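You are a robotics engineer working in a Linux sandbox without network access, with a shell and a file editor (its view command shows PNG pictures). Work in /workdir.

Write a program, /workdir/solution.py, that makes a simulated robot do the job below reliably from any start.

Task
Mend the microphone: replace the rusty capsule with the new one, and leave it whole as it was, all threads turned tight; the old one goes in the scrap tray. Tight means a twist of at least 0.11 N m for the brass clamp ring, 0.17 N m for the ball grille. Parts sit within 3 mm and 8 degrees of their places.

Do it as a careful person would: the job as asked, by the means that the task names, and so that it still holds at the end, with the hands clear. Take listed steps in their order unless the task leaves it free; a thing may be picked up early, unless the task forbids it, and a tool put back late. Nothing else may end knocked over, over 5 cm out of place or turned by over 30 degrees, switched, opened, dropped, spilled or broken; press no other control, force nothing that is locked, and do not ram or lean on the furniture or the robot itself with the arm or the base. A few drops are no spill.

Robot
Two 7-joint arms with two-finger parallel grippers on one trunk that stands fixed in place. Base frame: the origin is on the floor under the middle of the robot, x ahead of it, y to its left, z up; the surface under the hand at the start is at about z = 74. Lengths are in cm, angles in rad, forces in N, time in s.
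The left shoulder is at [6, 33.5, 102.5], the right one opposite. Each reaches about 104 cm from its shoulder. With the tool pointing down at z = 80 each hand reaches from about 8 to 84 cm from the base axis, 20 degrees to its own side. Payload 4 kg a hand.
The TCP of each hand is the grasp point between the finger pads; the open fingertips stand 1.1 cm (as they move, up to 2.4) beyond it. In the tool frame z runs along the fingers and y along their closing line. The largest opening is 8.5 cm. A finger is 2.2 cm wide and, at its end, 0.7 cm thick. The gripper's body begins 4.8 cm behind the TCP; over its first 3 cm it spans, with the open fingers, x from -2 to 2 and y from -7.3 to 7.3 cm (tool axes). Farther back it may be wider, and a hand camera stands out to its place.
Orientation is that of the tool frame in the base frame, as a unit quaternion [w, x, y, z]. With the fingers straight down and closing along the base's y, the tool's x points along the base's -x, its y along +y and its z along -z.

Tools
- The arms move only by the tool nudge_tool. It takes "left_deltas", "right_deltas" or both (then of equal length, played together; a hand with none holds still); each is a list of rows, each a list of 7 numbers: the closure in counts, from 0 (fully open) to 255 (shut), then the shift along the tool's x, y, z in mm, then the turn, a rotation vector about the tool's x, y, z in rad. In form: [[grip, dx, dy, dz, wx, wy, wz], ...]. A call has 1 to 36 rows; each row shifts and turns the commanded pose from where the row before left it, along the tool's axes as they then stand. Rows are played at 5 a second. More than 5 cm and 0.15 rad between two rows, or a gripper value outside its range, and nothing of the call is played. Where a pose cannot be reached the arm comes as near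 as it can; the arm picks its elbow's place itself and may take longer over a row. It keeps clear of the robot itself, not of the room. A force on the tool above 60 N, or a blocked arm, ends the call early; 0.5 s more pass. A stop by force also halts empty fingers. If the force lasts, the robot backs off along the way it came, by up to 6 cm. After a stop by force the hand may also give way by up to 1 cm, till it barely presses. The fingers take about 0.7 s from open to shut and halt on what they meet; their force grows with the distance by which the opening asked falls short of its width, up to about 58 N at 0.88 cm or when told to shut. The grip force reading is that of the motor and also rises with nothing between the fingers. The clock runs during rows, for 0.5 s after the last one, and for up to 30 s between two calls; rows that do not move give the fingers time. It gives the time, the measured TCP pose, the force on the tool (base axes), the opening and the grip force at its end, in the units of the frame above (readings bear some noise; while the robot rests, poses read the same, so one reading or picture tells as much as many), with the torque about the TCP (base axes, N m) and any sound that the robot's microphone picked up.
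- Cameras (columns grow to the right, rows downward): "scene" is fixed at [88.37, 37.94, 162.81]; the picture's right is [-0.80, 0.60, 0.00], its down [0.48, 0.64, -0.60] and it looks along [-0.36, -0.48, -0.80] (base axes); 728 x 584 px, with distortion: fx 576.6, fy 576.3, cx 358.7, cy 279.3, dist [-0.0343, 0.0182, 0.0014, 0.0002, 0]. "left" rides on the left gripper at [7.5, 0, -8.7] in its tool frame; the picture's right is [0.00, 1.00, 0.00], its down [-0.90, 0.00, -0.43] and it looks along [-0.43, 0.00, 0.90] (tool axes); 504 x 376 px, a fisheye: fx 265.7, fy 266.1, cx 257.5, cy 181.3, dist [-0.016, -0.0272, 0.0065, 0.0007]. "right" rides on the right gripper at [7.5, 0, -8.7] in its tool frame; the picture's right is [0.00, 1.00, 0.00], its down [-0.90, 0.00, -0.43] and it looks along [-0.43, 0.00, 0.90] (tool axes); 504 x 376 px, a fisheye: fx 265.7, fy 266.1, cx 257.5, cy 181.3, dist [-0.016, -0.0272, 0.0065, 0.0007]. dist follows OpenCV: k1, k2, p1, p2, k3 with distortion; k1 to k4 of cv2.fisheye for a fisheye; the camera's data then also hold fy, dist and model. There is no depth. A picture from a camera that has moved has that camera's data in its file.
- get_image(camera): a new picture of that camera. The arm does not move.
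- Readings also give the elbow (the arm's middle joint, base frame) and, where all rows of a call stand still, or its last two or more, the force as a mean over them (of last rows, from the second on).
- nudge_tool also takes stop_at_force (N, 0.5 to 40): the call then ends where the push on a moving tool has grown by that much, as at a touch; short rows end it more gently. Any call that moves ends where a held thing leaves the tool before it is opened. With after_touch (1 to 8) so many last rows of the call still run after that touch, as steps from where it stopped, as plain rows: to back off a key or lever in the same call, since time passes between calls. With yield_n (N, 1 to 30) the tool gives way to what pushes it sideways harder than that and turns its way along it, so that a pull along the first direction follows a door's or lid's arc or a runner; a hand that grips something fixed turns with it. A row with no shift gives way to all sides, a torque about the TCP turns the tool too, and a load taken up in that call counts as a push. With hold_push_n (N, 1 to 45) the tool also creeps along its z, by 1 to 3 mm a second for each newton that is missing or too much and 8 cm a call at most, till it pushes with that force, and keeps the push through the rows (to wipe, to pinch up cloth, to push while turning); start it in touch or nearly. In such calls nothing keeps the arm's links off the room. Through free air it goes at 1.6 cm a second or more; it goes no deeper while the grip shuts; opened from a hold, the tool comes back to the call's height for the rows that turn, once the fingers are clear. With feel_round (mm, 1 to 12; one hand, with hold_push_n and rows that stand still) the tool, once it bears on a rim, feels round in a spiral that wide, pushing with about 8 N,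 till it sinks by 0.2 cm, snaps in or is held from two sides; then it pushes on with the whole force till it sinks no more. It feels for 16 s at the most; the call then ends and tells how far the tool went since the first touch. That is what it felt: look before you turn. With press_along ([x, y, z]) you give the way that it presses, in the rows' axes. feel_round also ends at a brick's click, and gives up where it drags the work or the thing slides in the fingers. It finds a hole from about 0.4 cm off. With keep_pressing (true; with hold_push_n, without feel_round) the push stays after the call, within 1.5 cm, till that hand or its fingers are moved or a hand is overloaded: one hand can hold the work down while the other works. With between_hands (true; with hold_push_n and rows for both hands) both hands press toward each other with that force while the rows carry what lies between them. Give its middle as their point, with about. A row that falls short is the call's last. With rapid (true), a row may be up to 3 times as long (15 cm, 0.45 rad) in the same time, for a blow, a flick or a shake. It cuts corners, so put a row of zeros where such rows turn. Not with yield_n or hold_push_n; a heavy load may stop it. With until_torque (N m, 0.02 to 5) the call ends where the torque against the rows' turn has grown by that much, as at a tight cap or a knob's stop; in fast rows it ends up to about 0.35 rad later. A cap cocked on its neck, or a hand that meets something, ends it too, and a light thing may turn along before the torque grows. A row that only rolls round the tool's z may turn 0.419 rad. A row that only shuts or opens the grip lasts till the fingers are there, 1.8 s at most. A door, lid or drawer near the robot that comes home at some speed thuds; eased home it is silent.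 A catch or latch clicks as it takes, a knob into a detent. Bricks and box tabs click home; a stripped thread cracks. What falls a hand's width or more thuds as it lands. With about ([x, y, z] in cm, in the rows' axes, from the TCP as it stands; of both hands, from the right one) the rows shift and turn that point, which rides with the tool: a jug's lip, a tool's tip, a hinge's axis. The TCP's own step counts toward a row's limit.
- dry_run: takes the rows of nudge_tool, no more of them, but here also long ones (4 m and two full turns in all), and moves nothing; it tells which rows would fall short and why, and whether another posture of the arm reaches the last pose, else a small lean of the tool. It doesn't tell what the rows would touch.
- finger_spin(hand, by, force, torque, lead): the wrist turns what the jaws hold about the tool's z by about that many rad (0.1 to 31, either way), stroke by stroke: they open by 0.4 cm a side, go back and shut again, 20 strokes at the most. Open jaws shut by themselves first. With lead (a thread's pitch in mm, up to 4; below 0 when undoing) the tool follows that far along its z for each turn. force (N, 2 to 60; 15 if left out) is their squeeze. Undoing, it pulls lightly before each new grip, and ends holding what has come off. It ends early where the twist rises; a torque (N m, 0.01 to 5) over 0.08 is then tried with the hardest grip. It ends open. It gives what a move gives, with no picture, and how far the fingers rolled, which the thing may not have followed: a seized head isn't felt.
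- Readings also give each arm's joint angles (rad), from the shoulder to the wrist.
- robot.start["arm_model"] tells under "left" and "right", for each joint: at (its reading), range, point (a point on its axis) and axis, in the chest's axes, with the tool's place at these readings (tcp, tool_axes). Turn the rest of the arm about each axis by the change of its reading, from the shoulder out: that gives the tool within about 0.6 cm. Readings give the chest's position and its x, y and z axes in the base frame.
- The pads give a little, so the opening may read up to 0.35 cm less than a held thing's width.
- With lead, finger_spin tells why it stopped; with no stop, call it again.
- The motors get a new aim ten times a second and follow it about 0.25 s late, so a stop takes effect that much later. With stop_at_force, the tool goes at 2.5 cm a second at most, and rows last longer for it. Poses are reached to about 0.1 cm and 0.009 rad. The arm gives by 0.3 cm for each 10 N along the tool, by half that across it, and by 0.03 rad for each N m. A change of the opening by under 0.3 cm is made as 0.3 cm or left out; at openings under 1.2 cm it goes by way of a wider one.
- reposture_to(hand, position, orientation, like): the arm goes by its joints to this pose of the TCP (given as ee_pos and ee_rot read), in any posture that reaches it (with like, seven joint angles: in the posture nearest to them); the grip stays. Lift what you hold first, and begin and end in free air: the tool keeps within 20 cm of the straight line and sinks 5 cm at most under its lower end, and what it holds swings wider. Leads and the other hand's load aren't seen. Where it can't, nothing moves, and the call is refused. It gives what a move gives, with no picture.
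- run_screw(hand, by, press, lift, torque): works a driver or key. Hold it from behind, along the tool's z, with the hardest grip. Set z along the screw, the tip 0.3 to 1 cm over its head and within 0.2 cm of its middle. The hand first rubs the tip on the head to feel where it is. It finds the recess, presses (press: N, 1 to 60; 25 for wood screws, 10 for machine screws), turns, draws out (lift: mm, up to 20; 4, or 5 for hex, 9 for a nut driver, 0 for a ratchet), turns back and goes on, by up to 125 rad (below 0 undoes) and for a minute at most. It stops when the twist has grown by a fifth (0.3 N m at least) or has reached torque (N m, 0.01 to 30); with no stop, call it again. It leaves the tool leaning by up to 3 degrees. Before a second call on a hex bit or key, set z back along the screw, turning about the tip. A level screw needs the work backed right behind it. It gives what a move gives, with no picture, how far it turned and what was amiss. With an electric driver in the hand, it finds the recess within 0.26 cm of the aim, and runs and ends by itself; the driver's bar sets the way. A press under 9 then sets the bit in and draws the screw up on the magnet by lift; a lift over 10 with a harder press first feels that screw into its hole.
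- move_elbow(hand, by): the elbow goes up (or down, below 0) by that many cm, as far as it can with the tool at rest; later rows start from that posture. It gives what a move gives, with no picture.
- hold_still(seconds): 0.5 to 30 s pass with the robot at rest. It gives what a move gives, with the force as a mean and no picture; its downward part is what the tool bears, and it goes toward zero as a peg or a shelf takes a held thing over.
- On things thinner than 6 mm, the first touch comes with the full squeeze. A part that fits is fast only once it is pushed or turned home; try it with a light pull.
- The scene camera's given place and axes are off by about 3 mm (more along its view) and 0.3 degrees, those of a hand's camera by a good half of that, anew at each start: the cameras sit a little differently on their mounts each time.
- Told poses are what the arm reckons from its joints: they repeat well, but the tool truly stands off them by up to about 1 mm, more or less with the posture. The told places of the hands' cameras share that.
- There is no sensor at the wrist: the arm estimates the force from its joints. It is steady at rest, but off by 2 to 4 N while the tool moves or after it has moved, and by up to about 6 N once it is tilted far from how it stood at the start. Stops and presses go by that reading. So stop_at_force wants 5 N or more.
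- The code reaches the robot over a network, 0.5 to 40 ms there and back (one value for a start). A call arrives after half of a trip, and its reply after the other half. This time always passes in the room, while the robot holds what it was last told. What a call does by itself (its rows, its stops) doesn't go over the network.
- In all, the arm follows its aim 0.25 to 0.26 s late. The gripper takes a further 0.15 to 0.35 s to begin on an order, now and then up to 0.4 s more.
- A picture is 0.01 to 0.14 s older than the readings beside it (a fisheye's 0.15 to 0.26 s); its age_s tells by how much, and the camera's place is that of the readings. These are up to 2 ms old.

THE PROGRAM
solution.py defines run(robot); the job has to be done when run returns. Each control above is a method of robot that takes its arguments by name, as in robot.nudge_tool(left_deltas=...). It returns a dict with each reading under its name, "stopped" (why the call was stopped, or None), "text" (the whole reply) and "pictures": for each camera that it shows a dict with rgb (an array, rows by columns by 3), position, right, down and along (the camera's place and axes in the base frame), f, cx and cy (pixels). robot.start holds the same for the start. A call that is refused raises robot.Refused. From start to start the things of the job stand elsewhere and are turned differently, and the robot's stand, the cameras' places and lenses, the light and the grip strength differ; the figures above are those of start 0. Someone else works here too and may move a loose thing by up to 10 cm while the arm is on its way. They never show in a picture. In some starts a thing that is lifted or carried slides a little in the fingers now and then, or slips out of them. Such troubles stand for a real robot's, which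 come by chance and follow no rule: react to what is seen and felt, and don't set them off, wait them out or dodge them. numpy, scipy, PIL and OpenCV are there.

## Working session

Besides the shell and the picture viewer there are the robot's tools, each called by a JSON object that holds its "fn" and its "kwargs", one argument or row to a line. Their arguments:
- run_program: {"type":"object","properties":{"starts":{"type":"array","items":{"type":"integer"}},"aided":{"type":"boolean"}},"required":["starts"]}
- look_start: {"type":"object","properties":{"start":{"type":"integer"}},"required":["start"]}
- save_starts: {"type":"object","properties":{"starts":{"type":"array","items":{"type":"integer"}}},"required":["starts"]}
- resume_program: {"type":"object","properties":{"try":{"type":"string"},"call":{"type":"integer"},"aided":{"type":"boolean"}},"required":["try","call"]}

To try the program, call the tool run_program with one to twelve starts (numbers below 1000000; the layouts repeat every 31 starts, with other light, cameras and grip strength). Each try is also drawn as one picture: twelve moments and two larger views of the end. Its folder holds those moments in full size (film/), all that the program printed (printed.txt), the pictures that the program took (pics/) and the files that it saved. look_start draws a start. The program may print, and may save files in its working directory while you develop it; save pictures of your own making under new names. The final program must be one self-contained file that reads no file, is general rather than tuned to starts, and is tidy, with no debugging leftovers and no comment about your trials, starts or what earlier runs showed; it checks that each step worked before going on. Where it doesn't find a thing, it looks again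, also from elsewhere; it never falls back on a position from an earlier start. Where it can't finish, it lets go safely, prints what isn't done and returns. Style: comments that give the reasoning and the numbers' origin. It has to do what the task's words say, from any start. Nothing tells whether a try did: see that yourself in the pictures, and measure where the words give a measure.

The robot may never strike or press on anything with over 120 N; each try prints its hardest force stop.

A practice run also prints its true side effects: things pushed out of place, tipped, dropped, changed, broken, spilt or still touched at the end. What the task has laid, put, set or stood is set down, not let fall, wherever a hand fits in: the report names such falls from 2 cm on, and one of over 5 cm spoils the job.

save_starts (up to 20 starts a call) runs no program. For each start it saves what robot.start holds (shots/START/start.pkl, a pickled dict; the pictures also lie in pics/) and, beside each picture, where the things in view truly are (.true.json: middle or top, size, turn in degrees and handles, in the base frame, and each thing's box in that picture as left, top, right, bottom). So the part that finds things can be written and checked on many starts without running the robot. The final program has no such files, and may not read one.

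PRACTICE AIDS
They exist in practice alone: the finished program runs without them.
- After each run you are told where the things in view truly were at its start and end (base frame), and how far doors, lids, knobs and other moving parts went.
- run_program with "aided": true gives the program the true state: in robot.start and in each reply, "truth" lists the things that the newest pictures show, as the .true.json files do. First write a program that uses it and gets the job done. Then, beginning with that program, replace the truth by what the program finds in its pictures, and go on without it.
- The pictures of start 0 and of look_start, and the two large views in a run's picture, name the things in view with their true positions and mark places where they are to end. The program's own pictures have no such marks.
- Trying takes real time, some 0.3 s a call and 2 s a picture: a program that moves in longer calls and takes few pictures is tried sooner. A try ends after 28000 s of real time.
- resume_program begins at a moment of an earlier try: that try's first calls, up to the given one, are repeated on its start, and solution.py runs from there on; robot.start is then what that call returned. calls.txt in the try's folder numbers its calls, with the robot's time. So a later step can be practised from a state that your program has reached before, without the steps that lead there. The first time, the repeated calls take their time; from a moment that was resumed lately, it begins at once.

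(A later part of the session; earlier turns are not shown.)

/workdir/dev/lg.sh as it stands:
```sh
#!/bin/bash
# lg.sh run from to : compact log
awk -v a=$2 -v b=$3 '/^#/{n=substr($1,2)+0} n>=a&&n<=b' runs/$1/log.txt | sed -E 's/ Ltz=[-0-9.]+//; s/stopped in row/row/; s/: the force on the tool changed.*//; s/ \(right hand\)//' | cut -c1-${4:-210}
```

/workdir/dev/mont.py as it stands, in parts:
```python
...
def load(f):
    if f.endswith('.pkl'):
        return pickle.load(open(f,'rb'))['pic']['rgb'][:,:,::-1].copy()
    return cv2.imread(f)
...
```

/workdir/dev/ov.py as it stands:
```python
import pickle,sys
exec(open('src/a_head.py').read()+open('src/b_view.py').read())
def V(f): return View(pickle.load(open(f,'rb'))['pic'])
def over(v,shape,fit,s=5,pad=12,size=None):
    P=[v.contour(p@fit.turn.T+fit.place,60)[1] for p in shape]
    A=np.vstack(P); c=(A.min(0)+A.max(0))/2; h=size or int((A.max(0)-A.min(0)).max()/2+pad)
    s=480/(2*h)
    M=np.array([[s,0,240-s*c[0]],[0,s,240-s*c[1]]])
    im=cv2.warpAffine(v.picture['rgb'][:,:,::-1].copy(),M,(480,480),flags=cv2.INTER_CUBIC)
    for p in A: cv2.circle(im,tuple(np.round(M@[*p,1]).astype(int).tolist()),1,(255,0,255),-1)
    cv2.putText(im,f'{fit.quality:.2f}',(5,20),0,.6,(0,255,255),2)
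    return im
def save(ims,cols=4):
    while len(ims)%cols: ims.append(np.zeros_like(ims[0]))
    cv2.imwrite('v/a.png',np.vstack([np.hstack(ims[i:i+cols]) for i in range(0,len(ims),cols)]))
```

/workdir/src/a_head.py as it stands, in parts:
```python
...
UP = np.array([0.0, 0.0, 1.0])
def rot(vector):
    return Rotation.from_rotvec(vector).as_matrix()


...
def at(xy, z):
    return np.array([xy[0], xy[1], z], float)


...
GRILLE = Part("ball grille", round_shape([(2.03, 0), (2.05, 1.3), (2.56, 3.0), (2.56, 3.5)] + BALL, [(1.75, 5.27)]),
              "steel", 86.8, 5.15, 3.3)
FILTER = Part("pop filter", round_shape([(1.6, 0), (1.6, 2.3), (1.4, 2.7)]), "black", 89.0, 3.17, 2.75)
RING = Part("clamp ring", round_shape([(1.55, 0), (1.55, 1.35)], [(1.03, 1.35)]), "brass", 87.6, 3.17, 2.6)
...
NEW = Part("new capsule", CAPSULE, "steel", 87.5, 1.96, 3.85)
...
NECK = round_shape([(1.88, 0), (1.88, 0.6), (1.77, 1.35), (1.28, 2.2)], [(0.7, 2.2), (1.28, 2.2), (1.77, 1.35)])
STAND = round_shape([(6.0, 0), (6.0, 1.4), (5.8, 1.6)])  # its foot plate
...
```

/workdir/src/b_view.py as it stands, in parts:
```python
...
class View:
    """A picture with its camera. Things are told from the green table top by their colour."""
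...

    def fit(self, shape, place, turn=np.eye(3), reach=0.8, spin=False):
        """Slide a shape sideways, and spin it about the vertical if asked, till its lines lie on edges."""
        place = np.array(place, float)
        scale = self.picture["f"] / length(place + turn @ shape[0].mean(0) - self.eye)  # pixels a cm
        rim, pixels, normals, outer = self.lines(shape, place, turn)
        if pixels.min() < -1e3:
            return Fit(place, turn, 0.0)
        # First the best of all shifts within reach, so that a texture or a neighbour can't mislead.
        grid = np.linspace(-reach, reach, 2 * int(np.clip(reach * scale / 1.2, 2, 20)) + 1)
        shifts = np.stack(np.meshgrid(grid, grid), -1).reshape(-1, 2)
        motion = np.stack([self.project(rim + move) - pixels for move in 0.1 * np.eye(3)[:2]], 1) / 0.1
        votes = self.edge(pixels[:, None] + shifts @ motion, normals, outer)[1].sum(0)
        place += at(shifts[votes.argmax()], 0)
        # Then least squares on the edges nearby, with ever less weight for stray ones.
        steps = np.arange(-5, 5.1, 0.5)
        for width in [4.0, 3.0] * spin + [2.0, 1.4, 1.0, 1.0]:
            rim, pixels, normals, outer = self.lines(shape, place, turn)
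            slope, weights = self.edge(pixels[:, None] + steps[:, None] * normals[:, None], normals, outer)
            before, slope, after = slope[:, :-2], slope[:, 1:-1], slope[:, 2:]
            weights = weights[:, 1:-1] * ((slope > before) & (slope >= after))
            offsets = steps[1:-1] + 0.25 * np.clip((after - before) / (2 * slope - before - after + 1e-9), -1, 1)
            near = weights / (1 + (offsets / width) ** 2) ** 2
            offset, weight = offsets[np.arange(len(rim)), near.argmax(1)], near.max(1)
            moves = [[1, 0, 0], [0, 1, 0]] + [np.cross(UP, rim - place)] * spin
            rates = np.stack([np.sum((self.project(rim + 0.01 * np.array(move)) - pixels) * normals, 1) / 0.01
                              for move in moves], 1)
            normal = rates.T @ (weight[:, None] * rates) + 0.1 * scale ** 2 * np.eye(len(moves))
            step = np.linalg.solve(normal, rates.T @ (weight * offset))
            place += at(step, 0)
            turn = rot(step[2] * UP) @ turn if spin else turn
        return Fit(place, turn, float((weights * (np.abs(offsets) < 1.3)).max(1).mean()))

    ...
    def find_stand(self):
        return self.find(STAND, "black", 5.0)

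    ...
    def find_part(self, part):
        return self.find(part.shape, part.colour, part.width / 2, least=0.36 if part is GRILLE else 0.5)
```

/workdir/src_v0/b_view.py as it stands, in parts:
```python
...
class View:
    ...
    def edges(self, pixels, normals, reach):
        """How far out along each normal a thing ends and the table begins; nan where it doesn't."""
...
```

View /workdir/v/a.png

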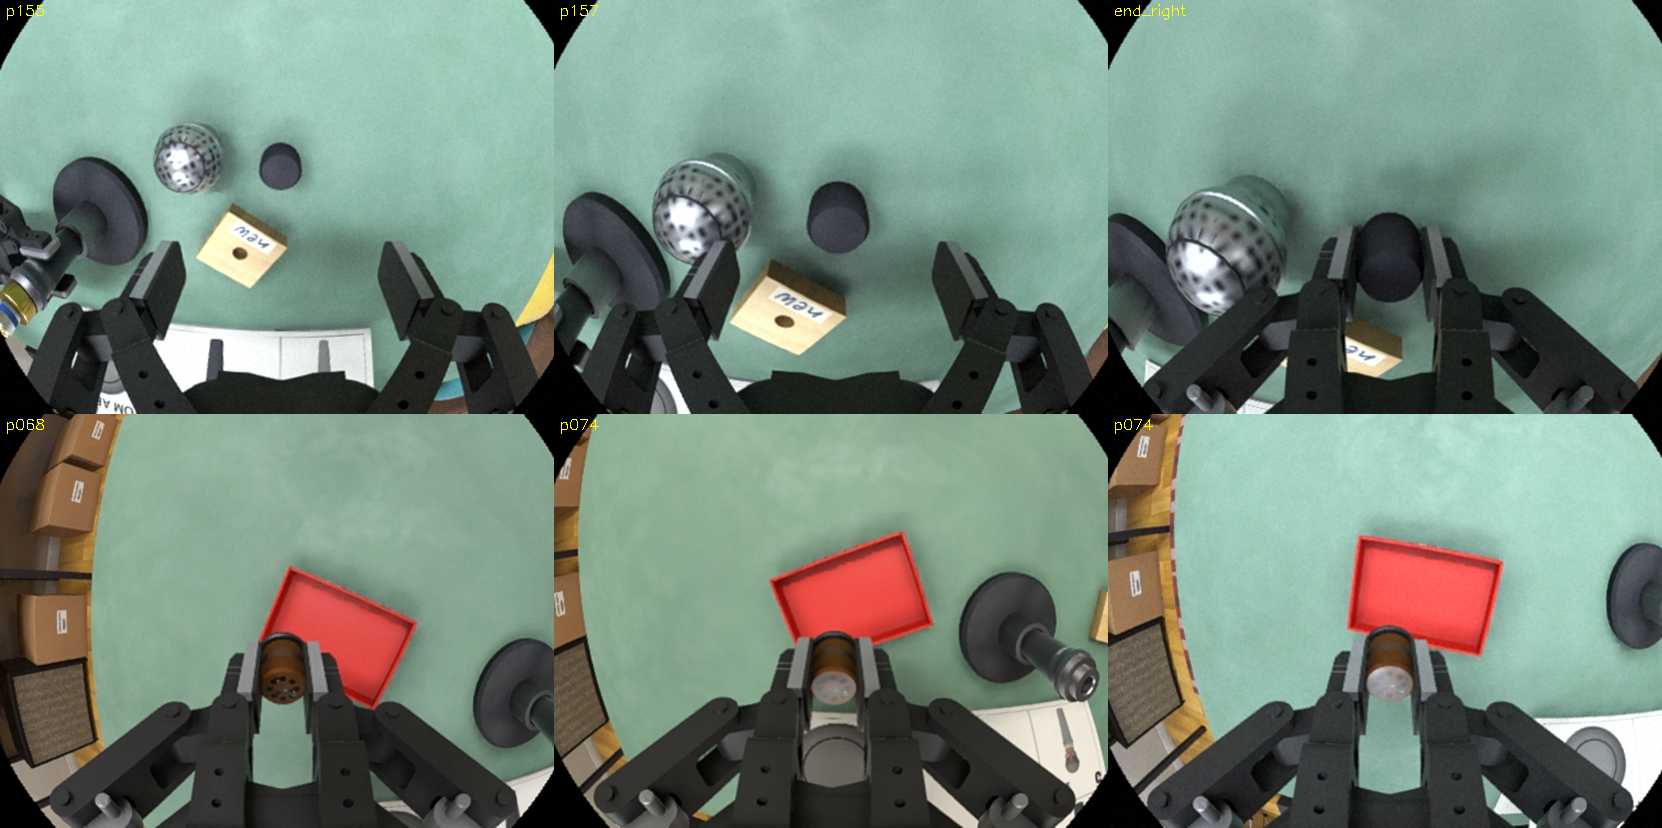

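```bash
cd /workdir && dev/lg.sh 022_start21 0 16 200; for s in 2 9; do dev/lg.sh 022_start$s 3 9 200; done; cat > /tmp/o.py <<'E'
exec(open('dev/ov.py').read())
ims=[]
for f,sh,p in (('21/p004',GRILLE.shape,(64,6,86.8)),('21/p006',GRILLE.shape,(64,6,86.8)),('21/p079',NECK,(64.17,6.08,86.2)),('21/p081',NECK,(64.17,6.08,86.2)),('0/p004',GRILLE.shape,(59,-4,86.8)),('0/p006',GRILLE.shape,(59,-4,86.8)),('0/p082',NECK,(59,-4,86.2)),('0/p084',NECK,(59,-4,86.2))):
    v=V('runs/022_start'+f+'.pkl'); fit=v.fit(sh,p,reach=1.0); print(f,fit.place.round(2),v.find_stand().place.round(2),v.eye); ims.append(over(v,sh,fit,pad=25))
save(ims)
E
python3 /tmp/o.py
```

```text
start N[62.3,-10.7,76.7]y70t0 G[64.0,6.0,89.7]y90t0 L[40.6,9.0,87.3]y81t0 T[64.4,29.5,75.2]y77t0 H[64.0,6.0,82.0]y90t0 B[62.3,-10.7,74.9]y70t0 S[64.0,6.0,76.8]y90t0
     find black [65.   5.2 74. ] q=0.90
     find wood [ 63.32 -11.6   74.  ] q=0.68
     find red [65.45 28.79 74.  ] q=0.76
     find black [63.99  6.   74.  ] q=0.68
     find wood [ 61.99 -10.63  74.  ] q=0.78
     find red [64.32 29.41 74.  ] q=0.68
     find black [64.    6.14 74.  ] q=0.71
     find wood [ 62.29 -10.82  74.  ] q=0.84
     find red [64.38 29.92 74.  ] q=0.90
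#1 t=5.3 (15) survey L p=[45.03,41.97,114.99] j7=1.77 f=[-0.7,-0.1,-1.2] tz=0.05 w=8.52 ff=0.0
#2 t=8.7 (11) survey/travel R p=[63.97,6.11,99.99] j7=2.46 f=[1.3,-0.2,-1.1] tz=0.01 w=8.52 ff=0.0 Lz=114.98 Lfz=-1.1
#3 t=9.8 (4) calibrate/travel R p=[63.94,6.12,94.44] j7=2.45 f=[2.1,0.3,0.8] tz=0.23 w=8.52 ff=0.0 Lz=114.99 Lfz=-0.5
#4 PIC right calibrate/sight/look 
     find black [63.66  5.91 74.  ] q=0.76
     fit sight [64.    6.14 86.8 ] -> [63.94  5.87 86.8 ] q=0.46
#5 t=14.0 (13) calibrate R p=[63.91,5.81,94.55] j7=-0.57 f=[1.3,-0.4,-0.1] tz=0.17 w=8.52 ff=0.0 Lz=114.98 Lfz=0.4
#6 PIC right calibrate/sight/look 
     find black [64.62  6.39 74.  ] q=0.70
     fit sight [64.    6.14 86.8 ] -> [63.98  6.51 86.8 ] q=0.47
#7 t=18.9 (14) hold_handle L p=[64.08,11.3,83.36] j7=2.44 f=[0.9,1.1,-4.2] tz=-0.19 w=8.52 ff=0.0
#8 PIC right hold_handle/sight/look 
     find black [64.56  5.97 74.  ] q=0.74
     fit sight [63.96  6.19 86.8 ] -> [64.09  6.06 86.8 ] q=0.42
#9 t=22.2 (9) hold_handle L p=[64.14,6.07,83.27] j7=2.47 f=[-0.4,2.2,-4.9] tz=0.07 w=3.76 ff=0.0
#10 t=23.4 (6) hold_handle L p=[64.11,6.04,83.24] j7=2.48 f=[-0.1,2.6,-3.1] tz=-0.14 w=3.16 ff=39.6
#11 PIC right hold_handle/sight/look G[64.2,6.0,89.7]y90t1 H[64.1,6.0,82.0]y90t1
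     find black [64.56  5.94 74.  ] q=0.55
     fit sight [63.96  6.19 86.8 ] -> [64.28  6.06 86.8 ] q=0.42
#12 t=24.3 (5) hold_handle L p=[64.04,6.03,83.24] j7=2.48 f=[3.2,1.8,-3.5] tz=-0.18 w=3.16 ff=40.0
#13 PIC right hold_handle/sight/look G[64.1,6.0,89.7]y90t0 H[64.0,6.0,82.0]y90t0
     find black [64.56  5.95 74.  ] q=0.57
     fit sight [64.28  6.06 86.8 ] -> [64.17  6.08 86.8 ] q=0.42
#14 t=25.3 (5) unscrew:grille/press_handle L p=[64.05,6.04,83.25] j7=2.48 f=[0.5,3.3,3.9] tz=-0.21 w=3.16 ff=39.7
#15 t=28.6 (18) unscrew:grille/straddle:grille/travel R p=[64.17,6.05,95.47] j7=-2.76 f=[1.4,-0.4,-0.9] tz=0.1 w=7.24 ff=0.1 Lz=83.24 Lfz=3.7
#16 t=29.9 (10) unscrew:grille/straddle:grille R p=[64.15,6.09,90.07] j7=-2.75 f=[-0.3,0.1,1.1] tz=0.17 w=7.24 ff=0.0 Lz=83.24 Lfz=3.5
#3 t=8.9 (4) calibrate/travel R p=[64.07,0.52,94.52] j7=2.44 f=[-1.1,0.8,0.8] tz=0.01 w=8.53 ff=0.0 Lz=114.99 Lfz=-1.3
#4 PIC right calibrate/sight/look S[64.0,1.0,76.8]y90t0 B[63.0,-11.1,74.9]y62t0 T[68.8,22.2,75.2]y70t0
     find black [64.24  0.64 74.  ] q=0.61
     fit sight [64.08  0.5  86.8 ] -> [64.12  0.64 86.8 ] q=0.56
#5 t=12.8 (11) calibrate R p=[64.09,0.77,94.51] j7=-0.51 f=[0.0,1.2,-1.2] tz=-0.05 w=8.53 ff=0.0 Lz=114.98 Lfz=-1.3
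#6 PIC right calibrate/sight/look 
     find black [63.86  0.83 74.  ] q=0.61
     fit sight [64.08  0.5  86.8 ] -> [63.97  0.85 86.8 ] q=0.46
#7 t=17.1 (12) hold_handle L p=[64.02,5.76,83.28] j7=2.52 f=[-0.9,-4.7,-2.5] tz=-0.08 w=8.53 ff=0.0
#8 PIC right hold_handle/sight/look 
     find black [63.87  0.63 74.  ] q=0.71
     fit sight [64.04  0.75 86.8 ] -> [64.03  0.59 86.8 ] q=0.48
#9 t=19.6 (8) hold_handle L p=[64.0,0.57,83.22] j7=2.53 f=[0.4,-3.5,-5.1] tz=-0.21 w=3.8 ff=0.0
#3 t=10.2 (4) calibrate/travel R p=[69.09,-14.01,94.47] j7=2.56 f=[0.4,-1.2,0.4] tz=-0.05 w=8.51 ff=0.0 Lz=114.96 Lfz=0.1
#4 PIC right calibrate/sight/look T[71.6,3.0,75.2]y111t0
     find black [ 69.14 -14.06  74.  ] q=0.74
     fit sight [ 69.06 -13.93  86.8 ] -> [ 69.02 -14.08  86.8 ] q=0.56
#5 t=13.9 (11) calibrate R p=[69.03,-14.06,94.51] j7=-0.34 f=[-1.8,-2.2,-0.7] tz=-0.1 w=8.51 ff=0.0 Lz=114.96 Lfz=0.1
#6 PIC right calibrate/sight/look 
     find black [ 69.13 -13.67  74.  ] q=0.72
     fit sight [ 69.06 -13.93  86.8 ] -> [ 69.24 -13.71  86.8 ] q=0.44
#7 t=19.6 (17) hold_handle L p=[69.15,-8.85,83.26] j7=2.37 f=[-0.4,0.8,-2.3] tz=0.29 w=8.51 ff=0.0
#8 PIC right hold_handle/sight/look 
     find black [ 69.03 -13.87  74.  ] q=0.70
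     fit sight [ 69.13 -13.9   86.8 ] -> [ 69.16 -13.87  86.8 ] q=0.48
#9 t=22.2 (8) hold_handle L p=[69.15,-13.89,83.31] j7=2.34 f=[0.2,2.1,-2.1] tz=0.17 w=3.81 ff=0.2
21/p004 [63.9  5.9 86.8] [63.66  5.91 74.  ] [ 56.29   6.03 102.98]
21/p006 [63.98  6.51 86.8 ] [64.62  6.39 74.  ] [ 71.34   5.73 103.44]
21/p079 [64.38  5.79 86.2 ] [63.9   5.78 74.  ] [ 56.65   6.16 100.32]
21/p081 [64.26  6.23 86.2 ] [64.59  6.27 74.  ] [ 71.87   6.19 100.37]
0/p004 [58.94 -3.84 86.8 ] [58.88 -3.93 74.  ] [ 51.29  -3.98 103.25]
0/p006 [58.86 -3.73 86.8 ] [58.86 -3.67 74.  ] [ 66.32  -3.75 103.21]
0/p082 [58.95 -3.99 86.2 ] [58.82 -4.03 74.  ] [ 51.23  -3.8  100.33]
0/p084 [58.88 -3.73 86.2 ] [58.9  -3.68 74.  ] [ 66.26  -3.93 100.25]
```

View /workdir/v/a.png

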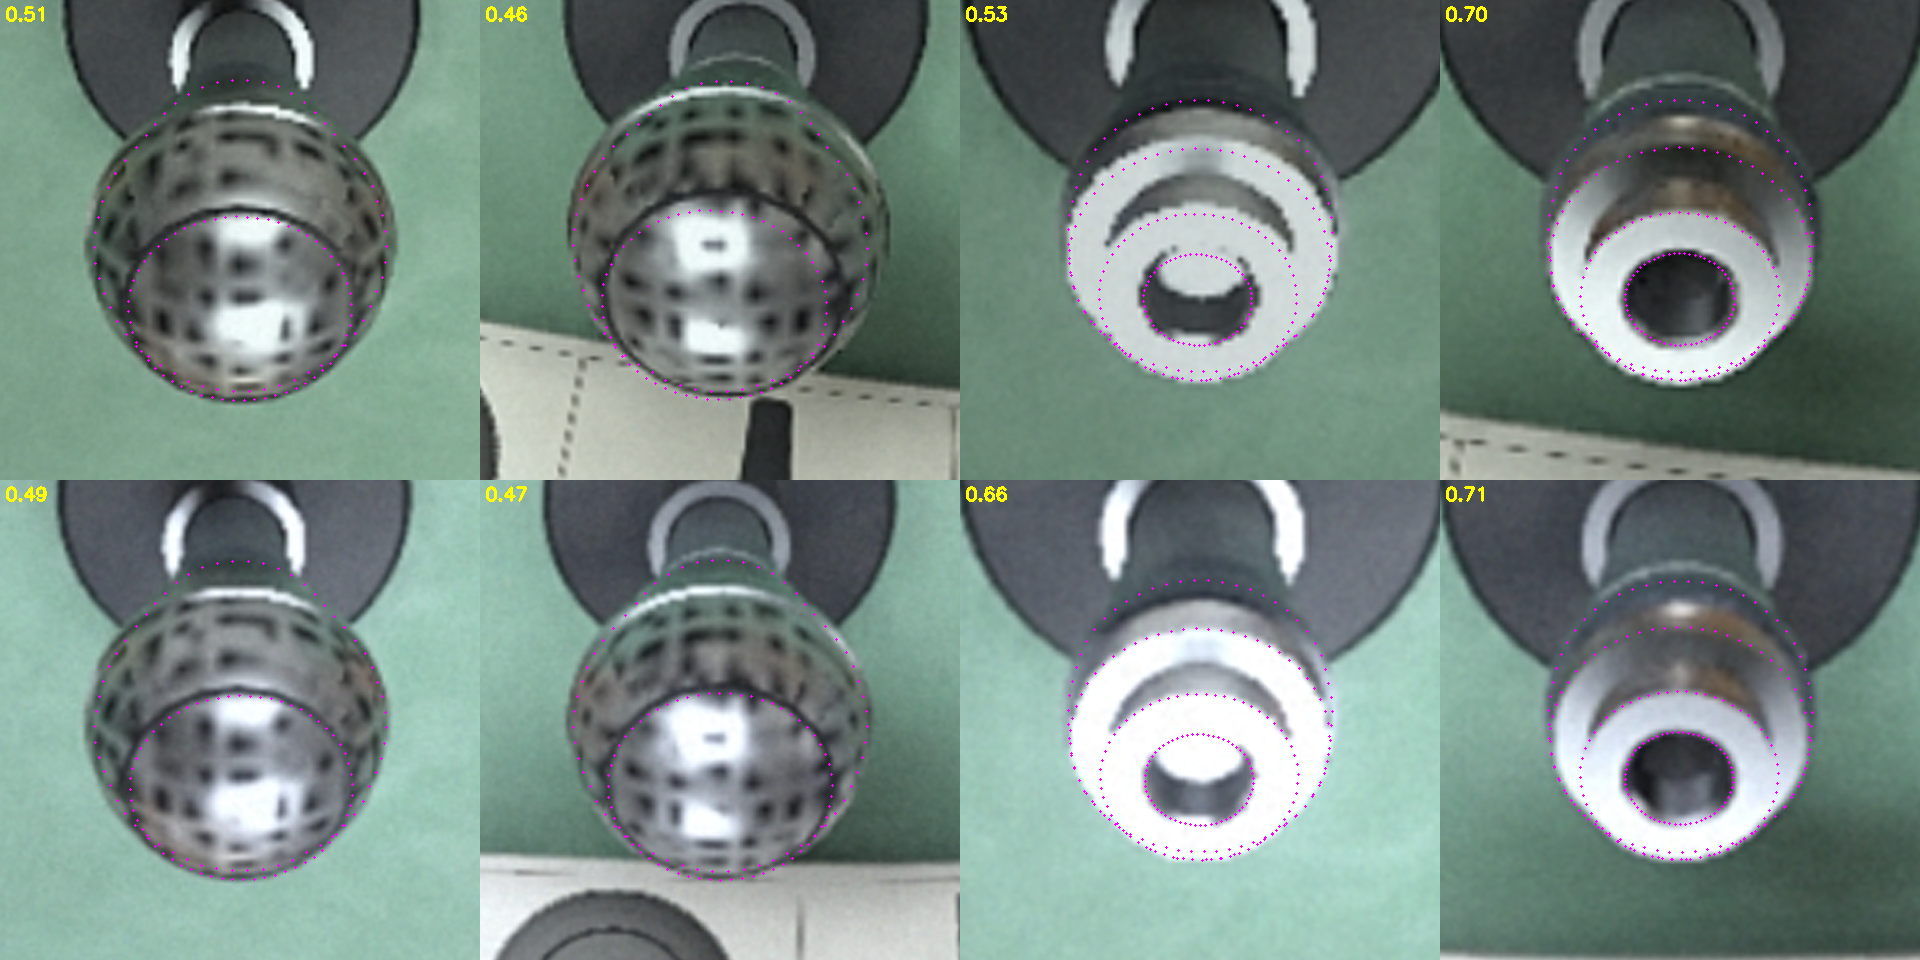

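```bash
cd /workdir && python3 - <<'E'
import re
s=open('src/b_view.py').read()
s=s.replace('''    def fit(self, shape, place, turn=np.eye(3), reach=0.8, spin=False):
        """Slide a shape sideways, and spin it about the vertical if asked, till its lines lie on edges."""''','''    def fit(self, shape, place, turn=np.eye(3), reach=0.8, spin=False, lift=False):
        """Slide a shape sideways till its lines lie on edges; if asked, also spin it about the vertical or lift it."""''')
s=s.replace('''for width in [4.0, 3.0] * spin + [2.0, 1.4, 1.0, 1.0]:''','''for width in [4.0, 3.0, 3.0] * (spin or lift) + [2.0, 1.4, 1.0, 1.0]:''')
s=s.replace('''            moves = [[1, 0, 0], [0, 1, 0]] + [np.cross(UP, rim - place)] * spin
''','''            moves = [[1, 0, 0], [0, 1, 0], UP * lift, np.cross(UP, rim - place) * spin]
''')
s=s.replace('''0.1 * scale ** 2 * np.eye(len(moves))''','''0.01 * scale ** 2 * np.eye(4)''')
s=s.replace('''            place += at(step, 0)
            turn = rot(step[2] * UP) @ turn if spin else turn''','''            place, turn = place + step[:3], rot(step[3] * UP) @ turn''')
open('src/b_view.py','w').write(s)
E
cat > /tmp/o.py <<'E'
exec(open('dev/ov.py').read())
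import glob
for st,ax in ((0,(59,-4)),(21,(64,6)),(2,(64,1)),(9,(69,-14))):
  print('start',st)
  for f in sorted(glob.glob(f'runs/022_start{st}/p*.pkl')):
    d=pickle.load(open(f,'rb')); w=d['where']
    if 'sight' in w:
        v=View(d['pic']); sh,z=(GRILLE.shape,86.8) if int(f[-7:-4])<30 else (NECK,86.2)
        a=v.fit(sh,at(ax,z),reach=1.0); b=v.fit(sh,at(ax,z),reach=1.0,lift=True); s0=v.fit(STAND,at(ax,74),reach=1.2); s=v.fit(STAND,at(ax,74),reach=1.2,lift=True)
        print(f[-8:-4],w[:11].ljust(11),(a.place-at(ax,z)).round(2)[:2],f'{a.quality:.2f}',(b.place-at(ax,z)).round(2),f'{b.quality:.2f}','stand',(s0.place-at(ax,74)).round(2)[:2],f'{s0.quality:.2f}',(s.place-at(ax,74)).round(2),f'{s.quality:.2f}')
    elif w.startswith(('fetch:ring','fetch:filter')):
        v=View(d['pic']); P=RING if 'ring' in w else FILTER; a=v.find_part(P)
        if a: b=v.fit(P.shape,a.place,lift=True); print(f[-8:-4],w,a.place.round(2),b.place.round(2),b.quality)
E
python3 /tmp/o.py
```

```text
start 0
p004 calibrate/s [-0.07  0.16] 0.49 [-0.2   0.17  0.2 ] 0.49 stand [-0.12  0.07] 0.73 [-0.12  0.07 -0.06] 0.76
p006 calibrate/s [-0.14  0.27] 0.47 [-0.04  0.25  0.16] 0.52 stand [-0.14  0.33] 0.72 [-0.14  0.33 -0.2 ] 0.70
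p008 hold_handle [-0.1   0.21] 0.47 [-0.01  0.2   0.14] 0.50 stand [-0.07  0.32] 0.68 [-0.07  0.33 -0.18] 0.68
p011 hold_handle [-0.3   0.15] 0.49 [-0.21  0.15  0.14] 0.51 stand [-0.04  0.35] 0.60 [-0.06  0.33 -0.23] 0.63
p013 hold_handle [-0.27  0.17] 0.46 [-0.17  0.19  0.2 ] 0.48 stand [-0.04  0.35] 0.60 [-0.05  0.34 -0.19] 0.60
p015 hold_handle [-0.23  0.17] 0.40 [-0.08  0.2   0.19] 0.49 stand [-0.04  0.35] 0.62 [-0.06  0.33 -0.2 ] 0.64
p082 calibrate/s [-0.05  0.01] 0.66 [-0.1   0.02  0.08] 0.66 stand [-0.18 -0.03] 0.79 [-0.17 -0.03 -0.11] 0.81
p084 calibrate/s [-0.12  0.27] 0.71 [-0.1   0.26  0.04] 0.72 stand [-0.1   0.32] 0.75 [-0.11  0.32 -0.19] 0.77
p086 hold_handle [-0.1   0.24] 0.71 [-0.08  0.24  0.03] 0.71 stand [-0.05  0.3 ] 0.78 [-0.06  0.31 -0.15] 0.79
p089 hold_handle [0.07 0.24] 0.69 [0.13 0.23 0.11] 0.69 stand [-0.05  0.35] 0.68 [-0.06  0.33 -0.13] 0.66
p091 hold_handle [0.07 0.22] 0.70 [0.13 0.22 0.1 ] 0.70 stand [-0.05  0.34] 0.66 [-0.07  0.32 -0.13] 0.67
p093 hold_handle [0.01 0.23] 0.71 [0.04 0.23 0.04] 0.71 stand [-0.05  0.34] 0.66 [-0.06  0.32 -0.13] 0.64
p117 fetch:ring/look [ 59.   -28.01  74.  ] [ 58.91 -28.01  73.74] 0.9996656808175659
p119 fetch:ring/look [ 58.93 -28.04  74.  ] [ 58.89 -28.04  73.93] 0.9907407407407407
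p124 fetch:ring/look [ 59.02 -28.01  74.  ] [ 59.02 -28.05  74.05] 0.688773651927857
p155 fetch:filter/look [ 63.96 -22.44  74.  ] [ 63.84 -22.43  73.64] 0.9916666666666667
p157 fetch:filter/look [ 63.92 -22.49  74.  ] [ 63.88 -22.48  73.92] 1.0
start 21
p004 calibrate/s [-0.11 -0.1 ] 0.51 [-0.31 -0.13  0.32] 0.55 stand [-0.34 -0.09] 0.76 [-0.35 -0.09  0.18] 0.75
p006 calibrate/s [-0.02  0.51] 0.46 [-0.09  0.52 -0.13] 0.50 stand [0.62 0.4 ] 0.70 [0.62 0.41 0.43] 0.75
p008 hold_handle [0.18 0.28] 0.36 [0.5  0.25 0.41] 0.53 stand [0.58 0.29] 0.74 [0.59 0.29 0.24] 0.73
p011 hold_handle [0.34 0.4 ] 0.44 [ 0.22  0.4  -0.13] 0.46 stand [0.58 0.26] 0.62 [0.59 0.29 0.25] 0.62
p013 hold_handle [0.24 0.27] 0.39 [ 0.06  0.29 -0.24] 0.45 stand [0.58 0.26] 0.63 [0.59 0.29 0.27] 0.64
p079 calibrate/s [ 0.33 -0.22] 0.45 [-0.07 -0.17  0.61] 0.71 stand [-0.14 -0.16] 0.78 [-0.13 -0.11  0.5 ] 0.78
p081 calibrate/s [0.23 0.23] 0.66 [0.51 0.22 0.41] 0.73 stand [0.59 0.27] 0.82 [0.6  0.27 0.27] 0.82
p083 hold_handle [0.21 0.23] 0.70 [0.48 0.21 0.42] 0.76 stand [0.57 0.26] 0.82 [0.59 0.26 0.31] 0.81
p086 hold_handle [0.21 0.23] 0.64 [0.5  0.24 0.42] 0.72 stand [0.58 0.22] 0.63 [0.59 0.27 0.31] 0.68
start 2
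p004 calibrate/s [ 0.11 -0.38] 0.57 [ 0.15 -0.37 -0.06] 0.57 stand [ 0.25 -0.38] 0.62 [ 0.25 -0.38 -0.52] 0.77
p006 calibrate/s [-0.04 -0.15] 0.46 [-0.04 -0.15 -0.05] 0.47 stand [-0.14 -0.17] 0.61 [-0.15 -0.19 -0.52] 0.77
p008 hold_handle [-0.03 -0.31] 0.47 [-0.11 -0.3  -0.12] 0.47 stand [-0.2  -0.26] 0.66 [-0.22 -0.26 -0.46] 0.75
p011 hold_handle [-0.08 -0.3 ] 0.45 [-0.19 -0.28 -0.15] 0.46 stand [-0.18 -0.18] 0.56 [-0.21 -0.24 -0.47] 0.62
start 9
p004 calibrate/s [ 0.01 -0.07] 0.57 [-0.01 -0.08  0.03] 0.58 stand [ 0.15 -0.06] 0.74 [ 0.15 -0.06 -0.37] 0.73
p006 calibrate/s [0.22 0.29] 0.45 [ 0.18  0.29 -0.09] 0.45 stand [0.13 0.33] 0.71 [ 0.12  0.34 -0.37] 0.75
p008 hold_handle [0.25 0.3 ] 0.46 [0.25 0.31 0.02] 0.43 stand [0.14 0.31] 0.72 [ 0.13  0.32 -0.38] 0.77
p011 hold_handle [0.47 0.21] 0.43 [0.52 0.23 0.09] 0.44 stand [0.15 0.37] 0.54 [ 0.13  0.31 -0.42] 0.57
p013 hold_handle [0.42 0.33] 0.42 [0.44 0.32 0.03] 0.44 stand [0.14 0.37] 0.55 [ 0.12  0.32 -0.37] 0.57
p015 hold_handle [0.38 0.35] 0.42 [ 0.37  0.37 -0.01] 0.42 stand [0.15 0.37] 0.57 [ 0.12  0.33 -0.33] 0.58
```

```bash
cd /workdir && grep -E '^#1(3[1-9]|4[0-9]|5[0-3]) ' runs/022_start0/log.txt | sed -E 's/STOP.*/STOP/' | cut -c1-170; cat runs/022_start0/printed.txt; tail -30 runs/022_start0/calls.txt | cut -c1-200; cat dev/fake.py
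```

```text
#131 t=246.4 (20) screw_on:ring/lower_on:ring R p=[59.06,-3.86,90.43] j7=2.56 f=[1.2,0.2,1.3] tz=0.1 w=3.08 ff=32.1 Lz=83.42 Lfz=0.5 Ltz=-0.35 STOP
#132 PIC left screw_on:ring/lower_on:ring N[59.1,-3.9,89.3]y142t1 R[59.1,-3.9,88.5]y33t1 H[59.1,-4.0,82.0]y90t1
#133 t=248.4 (15) screw_on:ring R p=[59.06,-3.89,90.42] j7=1.83 f=[0.2,-0.1,2.2] tz=0.16 w=3.08 ff=31.9 Lz=83.42 Lfz=1.4 Ltz=-0.09 STOP
#134 t=249.5 (6) screw_on:ring R p=[59.06,-3.88,90.41] j7=1.74 f=[0.0,0.5,1.2] tz=0.04 w=3.08 ff=31.8 Lz=83.42 Lfz=1.4 Ltz=-0.14
#135 t=250.8 (6) screw_on:ring R p=[59.06,-3.88,90.41] j7=1.74 f=[-0.4,0.5,1.2] tz=0.02 w=4.39 ff=0.1 Lz=83.42 Lfz=1.4 Ltz=-0.12
#136 t=252.5 (7) screw_on:ring R p=[59.08,-3.94,90.4] j7=2.74 f=[0.7,0.1,0.3] tz=0.09 w=4.39 ff=0.0 Lz=83.42 Lfz=1.4 Ltz=-0.12
#137 t=253.8 (7) screw_on:ring R p=[59.08,-3.92,90.44] j7=2.73 f=[0.1,0.9,0.2] tz=0.11 w=3.04 ff=29.0 Lz=83.42 Lfz=1.5 Ltz=-0.09
#138 t=259.7 (38) screw_on:ring R p=[59.08,-3.94,90.34] j7=-2.29 f=[0.3,1.0,0.1] tz=0.01 w=3.04 ff=28.8 Lz=83.42 Lfz=0.8 Ltz=-0.33
#139 t=260.8 (4) screw_on:ring R p=[59.09,-3.94,90.33] j7=-2.29 f=[0.5,1.0,0.2] tz=-0.02 w=4.39 ff=0.1 Lz=83.42 Lfz=0.8 Ltz=-0.3
#140 t=266.1 (20) screw_on:ring R p=[59.11,-3.91,90.61] j7=2.35 f=[-1.7,-0.4,0.4] tz=0.14 w=4.39 ff=0.1 Lz=83.42 Lfz=0.8 Ltz=-0.31
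#141 t=267.2 (5) screw_on:ring R p=[59.09,-3.89,90.62] j7=2.34 f=[-1.9,-0.5,0.2] tz=0.15 w=3.12 ff=31.1 Lz=83.42 Lfz=1.0 Ltz=-0.34
#142 t=272.7 (43) screw_on:ring R p=[59.06,-3.9,90.46] j7=-2.34 f=[-1.2,0.9,2.2] tz=0.11 w=3.08 ff=28.9 Lz=83.42 Lfz=2.4 Ltz=-0.21
#143 t=273.9 (7) screw_on:ring R p=[59.07,-3.94,90.34] j7=-2.34 f=[-0.9,1.6,1.9] tz=0.02 w=4.39 ff=0.1 Lz=83.42 Lfz=2.2 Ltz=-0.22
#144 t=279.2 (26) screw_on:ring R p=[59.09,-3.94,90.62] j7=2.34 f=[0.3,1.9,-0.5] tz=0.13 w=4.39 ff=0.0 Lz=83.42 Lfz=1.8 Ltz=-0.2
#145 t=280.5 (8) screw_on:ring R p=[59.06,-3.89,90.63] j7=2.34 f=[-0.8,1.3,1.1] tz=0.12 w=3.08 ff=30.1 Lz=83.42 Lfz=1.9 Ltz=-0.25
#146 t=282.6 (15) screw_on:ring R p=[59.06,-3.93,90.53] j7=1.45 f=[-0.6,2.0,1.3] tz=0.0 w=3.17 ff=32.2 Lz=83.42 Lfz=0.8 Ltz=-0.1 STOP
#147 t=283.7 (8) screw_on:ring R p=[59.05,-3.95,90.53] j7=1.36 f=[-0.6,1.0,2.1] tz=0.21 w=3.12 ff=31.3 Lz=83.42 Lfz=0.6 Ltz=-0.35
#148 t=284.9 (6) screw_on:ring R p=[59.05,-3.96,90.53] j7=1.36 f=[-1.1,1.5,1.8] tz=0.18 w=4.32 ff=0.0 Lz=83.42 Lfz=0.9 Ltz=-0.32
#149 t=286.8 (10) screw_on:ring R p=[59.11,-3.81,90.27] j7=2.70 f=[-0.2,0.3,0.8] tz=0.07 w=4.32 ff=0.1 Lz=83.42 Lfz=0.8 Ltz=-0.34
#150 t=287.9 (6) screw_on:ring R p=[59.12,-3.85,90.28] j7=2.69 f=[-0.8,0.8,-0.8] tz=0.1 w=3.08 ff=27.9 Lz=83.42 Lfz=1.3 Ltz=-0.33
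#151 t=288.9 (8) screw_on:ring R p=[59.12,-3.83,90.25] j7=2.58 f=[-0.8,1.6,0.2] tz=0.0 w=3.08 ff=28.8 Lz=83.42 Lfz=0.7 Ltz=-0.2 STOP
#152 t=290.1 (9) screw_on:ring R p=[59.12,-3.84,90.24] j7=2.50 f=[0.7,1.4,1.5] tz=0.46 w=3.12 ff=30.2 Lz=83.4 Lfz=0.5 Ltz=-0.76
#153 t=291.2 (6) screw_on:ring R p=[59.12,-3.84,90.24] j7=2.48 f=[-1.3,1.1,1.3] tz=0.02 w=4.44 ff=0.0 Lz=83.4 Lfz=1.1 Ltz=-0.24
clamp ring: 0.9 rad, 0.02 N m
clamp ring: 6.5 rad, 0.03 N m
clamp ring: 11.7 rad, 0.09 N m
clamp ring: 12.8 rad, 0.03 N m
clamp ring: 13.0 rad, 0.44 N m
Not done: the pop filter wasn't gripped
real 1658 s, cpu 9 s
133 248.4 s nudge_tool
134 249.5 s nudge_tool
135 250.8 s nudge_tool
136 252.5 s nudge_tool
137 253.8 s nudge_tool
138 259.7 s nudge_tool
139 260.8 s nudge_tool
140 266.1 s nudge_tool
141 267.2 s nudge_tool
142 272.7 s nudge_tool
143 273.9 s nudge_tool
144 279.2 s nudge_tool
145 280.5 s nudge_tool
146 282.6 s nudge_tool
147 283.7 s nudge_tool
148 284.9 s nudge_tool
149 286.8 s nudge_tool
150 287.9 s nudge_tool
151 288.9 s nudge_tool
152 290.1 s nudge_tool
153 291.2 s nudge_tool
154 297.1 s nudge_tool
155 297.1 s get_image
156 298.4 s nudge_tool
157 298.4 s get_image
158 300.7 s nudge_tool
159 302.1 s nudge_tool
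160 302.1 s get_image
161 302.1 s get_image
162 302.1 s get_image
# kinematic stand-in: checks row limits and code paths only
import sys,pickle,glob,numpy as np
exec(''.join(open(f).read() for f in sorted(glob.glob('src/[a-z]_*.py'))))
S=int(sys.argv[1]) if len(sys.argv)>1 else 0
def ctx():
    f,names,part=sys._getframe(1),[],None
    while f:
        names.append(f.f_code.co_name); part=part or f.f_locals.get('part') if isinstance(f.f_locals.get('part'),Part) or part else None; f=f.f_back
    return names,part
class Fake:
    class Refused(Exception): pass
    def __init__(s):
        s.start=pickle.load(open(f'shots/{S}/start.pkl','rb')); s.now=dict(s.start); s.t=0; s.n=0; s.pics=0
        s.p={k:np.array(s.start[k+'_ee_pos']) for k in('left','right')}; s.R={k:DOWN.copy() for k in s.p}; s.j7=s.start['right_joint angles'][6]; s.turned=0; s.jaws={k:8.5 for k in s.p}
    def get_image(s,camera): s.pics+=1; s.t+=.4; return {'pictures':s.start['pictures']}
    def hold_still(s,seconds): return s.now
    def nudge_tool(s,**a):
        names,part=ctx(); stopped=None; s.n+=1; s.t+=.6; text=''; tz=0
        if 'pull_capsule' in names or 'scrap' in names: part=OLD
        if 'insert_capsule' in names: part=NEW
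        for k in s.p:
            rows=a.get(k+'_deltas')
            if rows is None: continue
            assert 1<=len(rows)<=36
            for r in rows:
                d,w=np.array(r[1:4])/10,np.array(r[4:])
                assert 0<=r[0]<=255 and length(d)<=5 and (length(w)<=.15 or (length(d)<=.1 and length(w[:2])<.02 and length(w)<.419)),(names,r)
                s.p[k]=s.p[k]+s.R[k]@d; s.R[k]=s.R[k]@rot(w); s.t+=.2
                j=8.5*(1-r[0]/255)
                if abs(j-s.jaws[k])>.01 and length(d)+length(w)<1e-5: s.t+=.6
                s.jaws[k]=j
                if k=='right':
                    s.j7-=w[2]; assert abs(s.j7)<3.06,(names,s.j7)
                    if 'stop_at_force' in a and 'fetch' not in names and part:
                        floor=(part.seat+.1 if 'lower_on' in names else TRAY_FLOOR if 'scrap' in names else TABLE)+part.hold
                        if s.p[k][2]<floor: stopped='force'; break
                    if 'until_torque' in a:
                        s.turned+=w[2]
                        if s.turned>13: stopped='torque'; s.turned=0; break
            W=HANDLE_WIDTH if k=='left' else part.width if part else 0
            if k=='right' and 'screw_on' in names and s.turned==0 and s.jaws[k]<W: tz=.4
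            s.now.update({k+'_ee_pos':list(s.p[k]),k+'_ee_rot':list(np.roll(Rotation.from_matrix(s.R[k]).as_quat(),1)),k+'_opening':max(W,s.jaws[k]),k+'_finger_force':30*(s.jaws[k]<W),k+'_torque':[0,0,tz]})
        if len(a)>=2 and 'pull_capsule' in names: text='heard: pop'
        if 'insert_capsule' in names and 'lower_on' not in names: text='heard: snap'
        s.now.update({'right_joint angles':[0]*6+[s.j7],'stopped':stopped,'text':text}); return dict(s.now)
_init=View.__init__; _cache={}
def init(self,pic,shift=0):
    if id(pic) not in _cache: _init(self,pic); _cache[id(pic)]=dict(self.__dict__)
    self.__dict__.update(_cache[id(pic)])
View.__init__=init
_fit=View.fit
def fit(self,shape,place,turn=np.eye(3),*a,**k):
    return _fit(self,shape,place,turn,*a,**k) if sys._getframe(1).f_code.co_name=='find' else Fit(np.array(place,float),turn,.9)
View.fit=fit
View.find_part=lambda self,part,*a,**k: Fit(np.array([66,-20,74.]),np.eye(3),.9)
r=Fake(); Job(r).run(); print('ok',r.n,'calls',r.pics,'pictures',round(r.t),'s')
```

```bash
cd /workdir && cat > /tmp/o.py <<'E'
exec(open('dev/ov.py').read())
import glob
ims=[]
for st in (0,21,2,9):
  print('start',st)
  for f in sorted(glob.glob(f'runs/022_start{st}/p*.pkl')):
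    d=pickle.load(open(f,'rb')); w=d['where']; n=d['now']
    if n['right_finger_force']<10 or abs(d['pic']['along'][2])<.6: continue
    P=GRILLE if 'grille' in w else FILTER if 'filter' in w else RING if 'ring' in w else NEW
    A=Rotation.from_quat(np.roll(n['right_ee_rot'],-1)).as_matrix(); tcp=np.array(n['right_ee_pos'])
    if A[2,2]>-.99: continue
    v=View(d['pic']); p=tcp+A[:,2]*P.hold
    a=v.fit(P.shape,p,reach=.6); b=v.fit(P.shape,p,reach=.6,lift=True)
    print(f[-8:-4],w[:22].ljust(22),(A.T@(a.place-p)).round(2)[:2],f'{a.quality:.2f}',(A.T@(b.place-p)).round(2),f'{b.quality:.2f}')
    if st in(0,21) and len(ims)<40 and f[-8:-4] in('p030','p040','p058','p102','p105','p128','p095','p098'): ims.append(over(v,P.shape,b,pad=20))
save(ims[:8])
E
python3 /tmp/o.py
```

```text
start 0
p030 park:grille/look       [-0.16 -0.21] 0.40 [-0.16 -0.21 -0.  ] 0.39
p032 park:grille/look       [-0.18 -0.18] 0.42 [-0.19 -0.19  0.01] 0.42
p040 park:filter/look       [-0.03 -0.22] 0.45 [-0.12 -0.22  0.19] 0.53
p042 park:filter/look       [ 0.04 -0.19] 0.61 [-0.07 -0.2   0.17] 0.68
p058 park:ring/look         [-0.32 -0.2 ] 0.57 [-0.19 -0.21 -0.19] 0.58
p060 park:ring/look         [-0.35 -0.18] 0.65 [-0.14 -0.19 -0.25] 0.74
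p102 fetch:capsule/look     [-0.05 -0.  ] 0.46 [-0.11  0.    0.07] 0.49
p105 insert_capsule/lower_o [-0.07 -0.2 ] 0.57 [ 0.04 -0.2  -0.14] 0.58
p124 fetch:ring/look        [-0.1  -0.01] 0.68 [-0.09 -0.01 -0.01] 0.69
p128 screw_on:ring/lower_on [0.07 0.05] 0.75 [ 0.08  0.05 -0.01] 0.74
start 21
p027 park:grille/look       [ 0.36 -0.1 ] 0.32 [ 0.4  -0.11 -0.03] 0.34
p029 park:grille/look       [-0.08 -0.05] 0.34 [-0.06 -0.05 -0.02] 0.33
p037 park:filter/look       [ 0.09 -0.27] 0.49 [ 0.2  -0.28 -0.21] 0.59
p039 park:filter/look       [ 0.06 -0.25] 0.49 [ 0.16 -0.23 -0.2 ] 0.57
p055 park:ring/look         [ 0.18 -0.29] 0.24 [ 0.55 -0.27 -0.57] 0.68
p057 park:ring/look         [ 0.03 -0.3 ] 0.43 [ 0.5  -0.26 -0.53] 0.70
p095 fetch:capsule/look     [-0.06 -0.32] 0.52 [ 0.01 -0.32 -0.08] 0.48
p098 insert_capsule/lower_o [-0.05 -0.14] 0.48 [ 0.15 -0.15 -0.23] 0.54
start 2
p025 park:grille/look       [-0.2   0.05] 0.31 [-0.36  0.05  0.21] 0.43
p027 park:grille/look       [-0.22  0.08] 0.37 [-0.3   0.08  0.1 ] 0.42
p035 park:filter/look       [ 0.02 -0.03] 0.16 [-0.34  0.08  0.54] 0.34
p037 park:filter/look       [0.17 0.1 ] 0.21 [-0.33  0.11  0.51] 0.68
p053 park:ring/look         [-0.26  0.11] 0.54 [-0.4   0.11  0.18] 0.54
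p055 park:ring/look         [-0.25  0.11] 0.69 [-0.32  0.11  0.08] 0.70
start 9
p030 park:grille/look       [ 0.24 -0.28] 0.42 [ 0.21 -0.28  0.04] 0.40
p032 park:grille/look       [ 0.25 -0.26] 0.45 [ 0.29 -0.24 -0.03] 0.47
p040 park:filter/look       [-0.04 -0.35] 0.37 [-0.29 -0.27  0.37] 0.52
p042 park:filter/look       [-0.07 -0.24] 0.37 [-0.23 -0.25  0.32] 0.53
p058 park:ring/look         [ 0.18 -0.27] 0.65 [ 0.27 -0.27 -0.12] 0.64
p060 park:ring/look         [ 0.21 -0.29] 0.72 [ 0.22 -0.29 -0.02] 0.71
```

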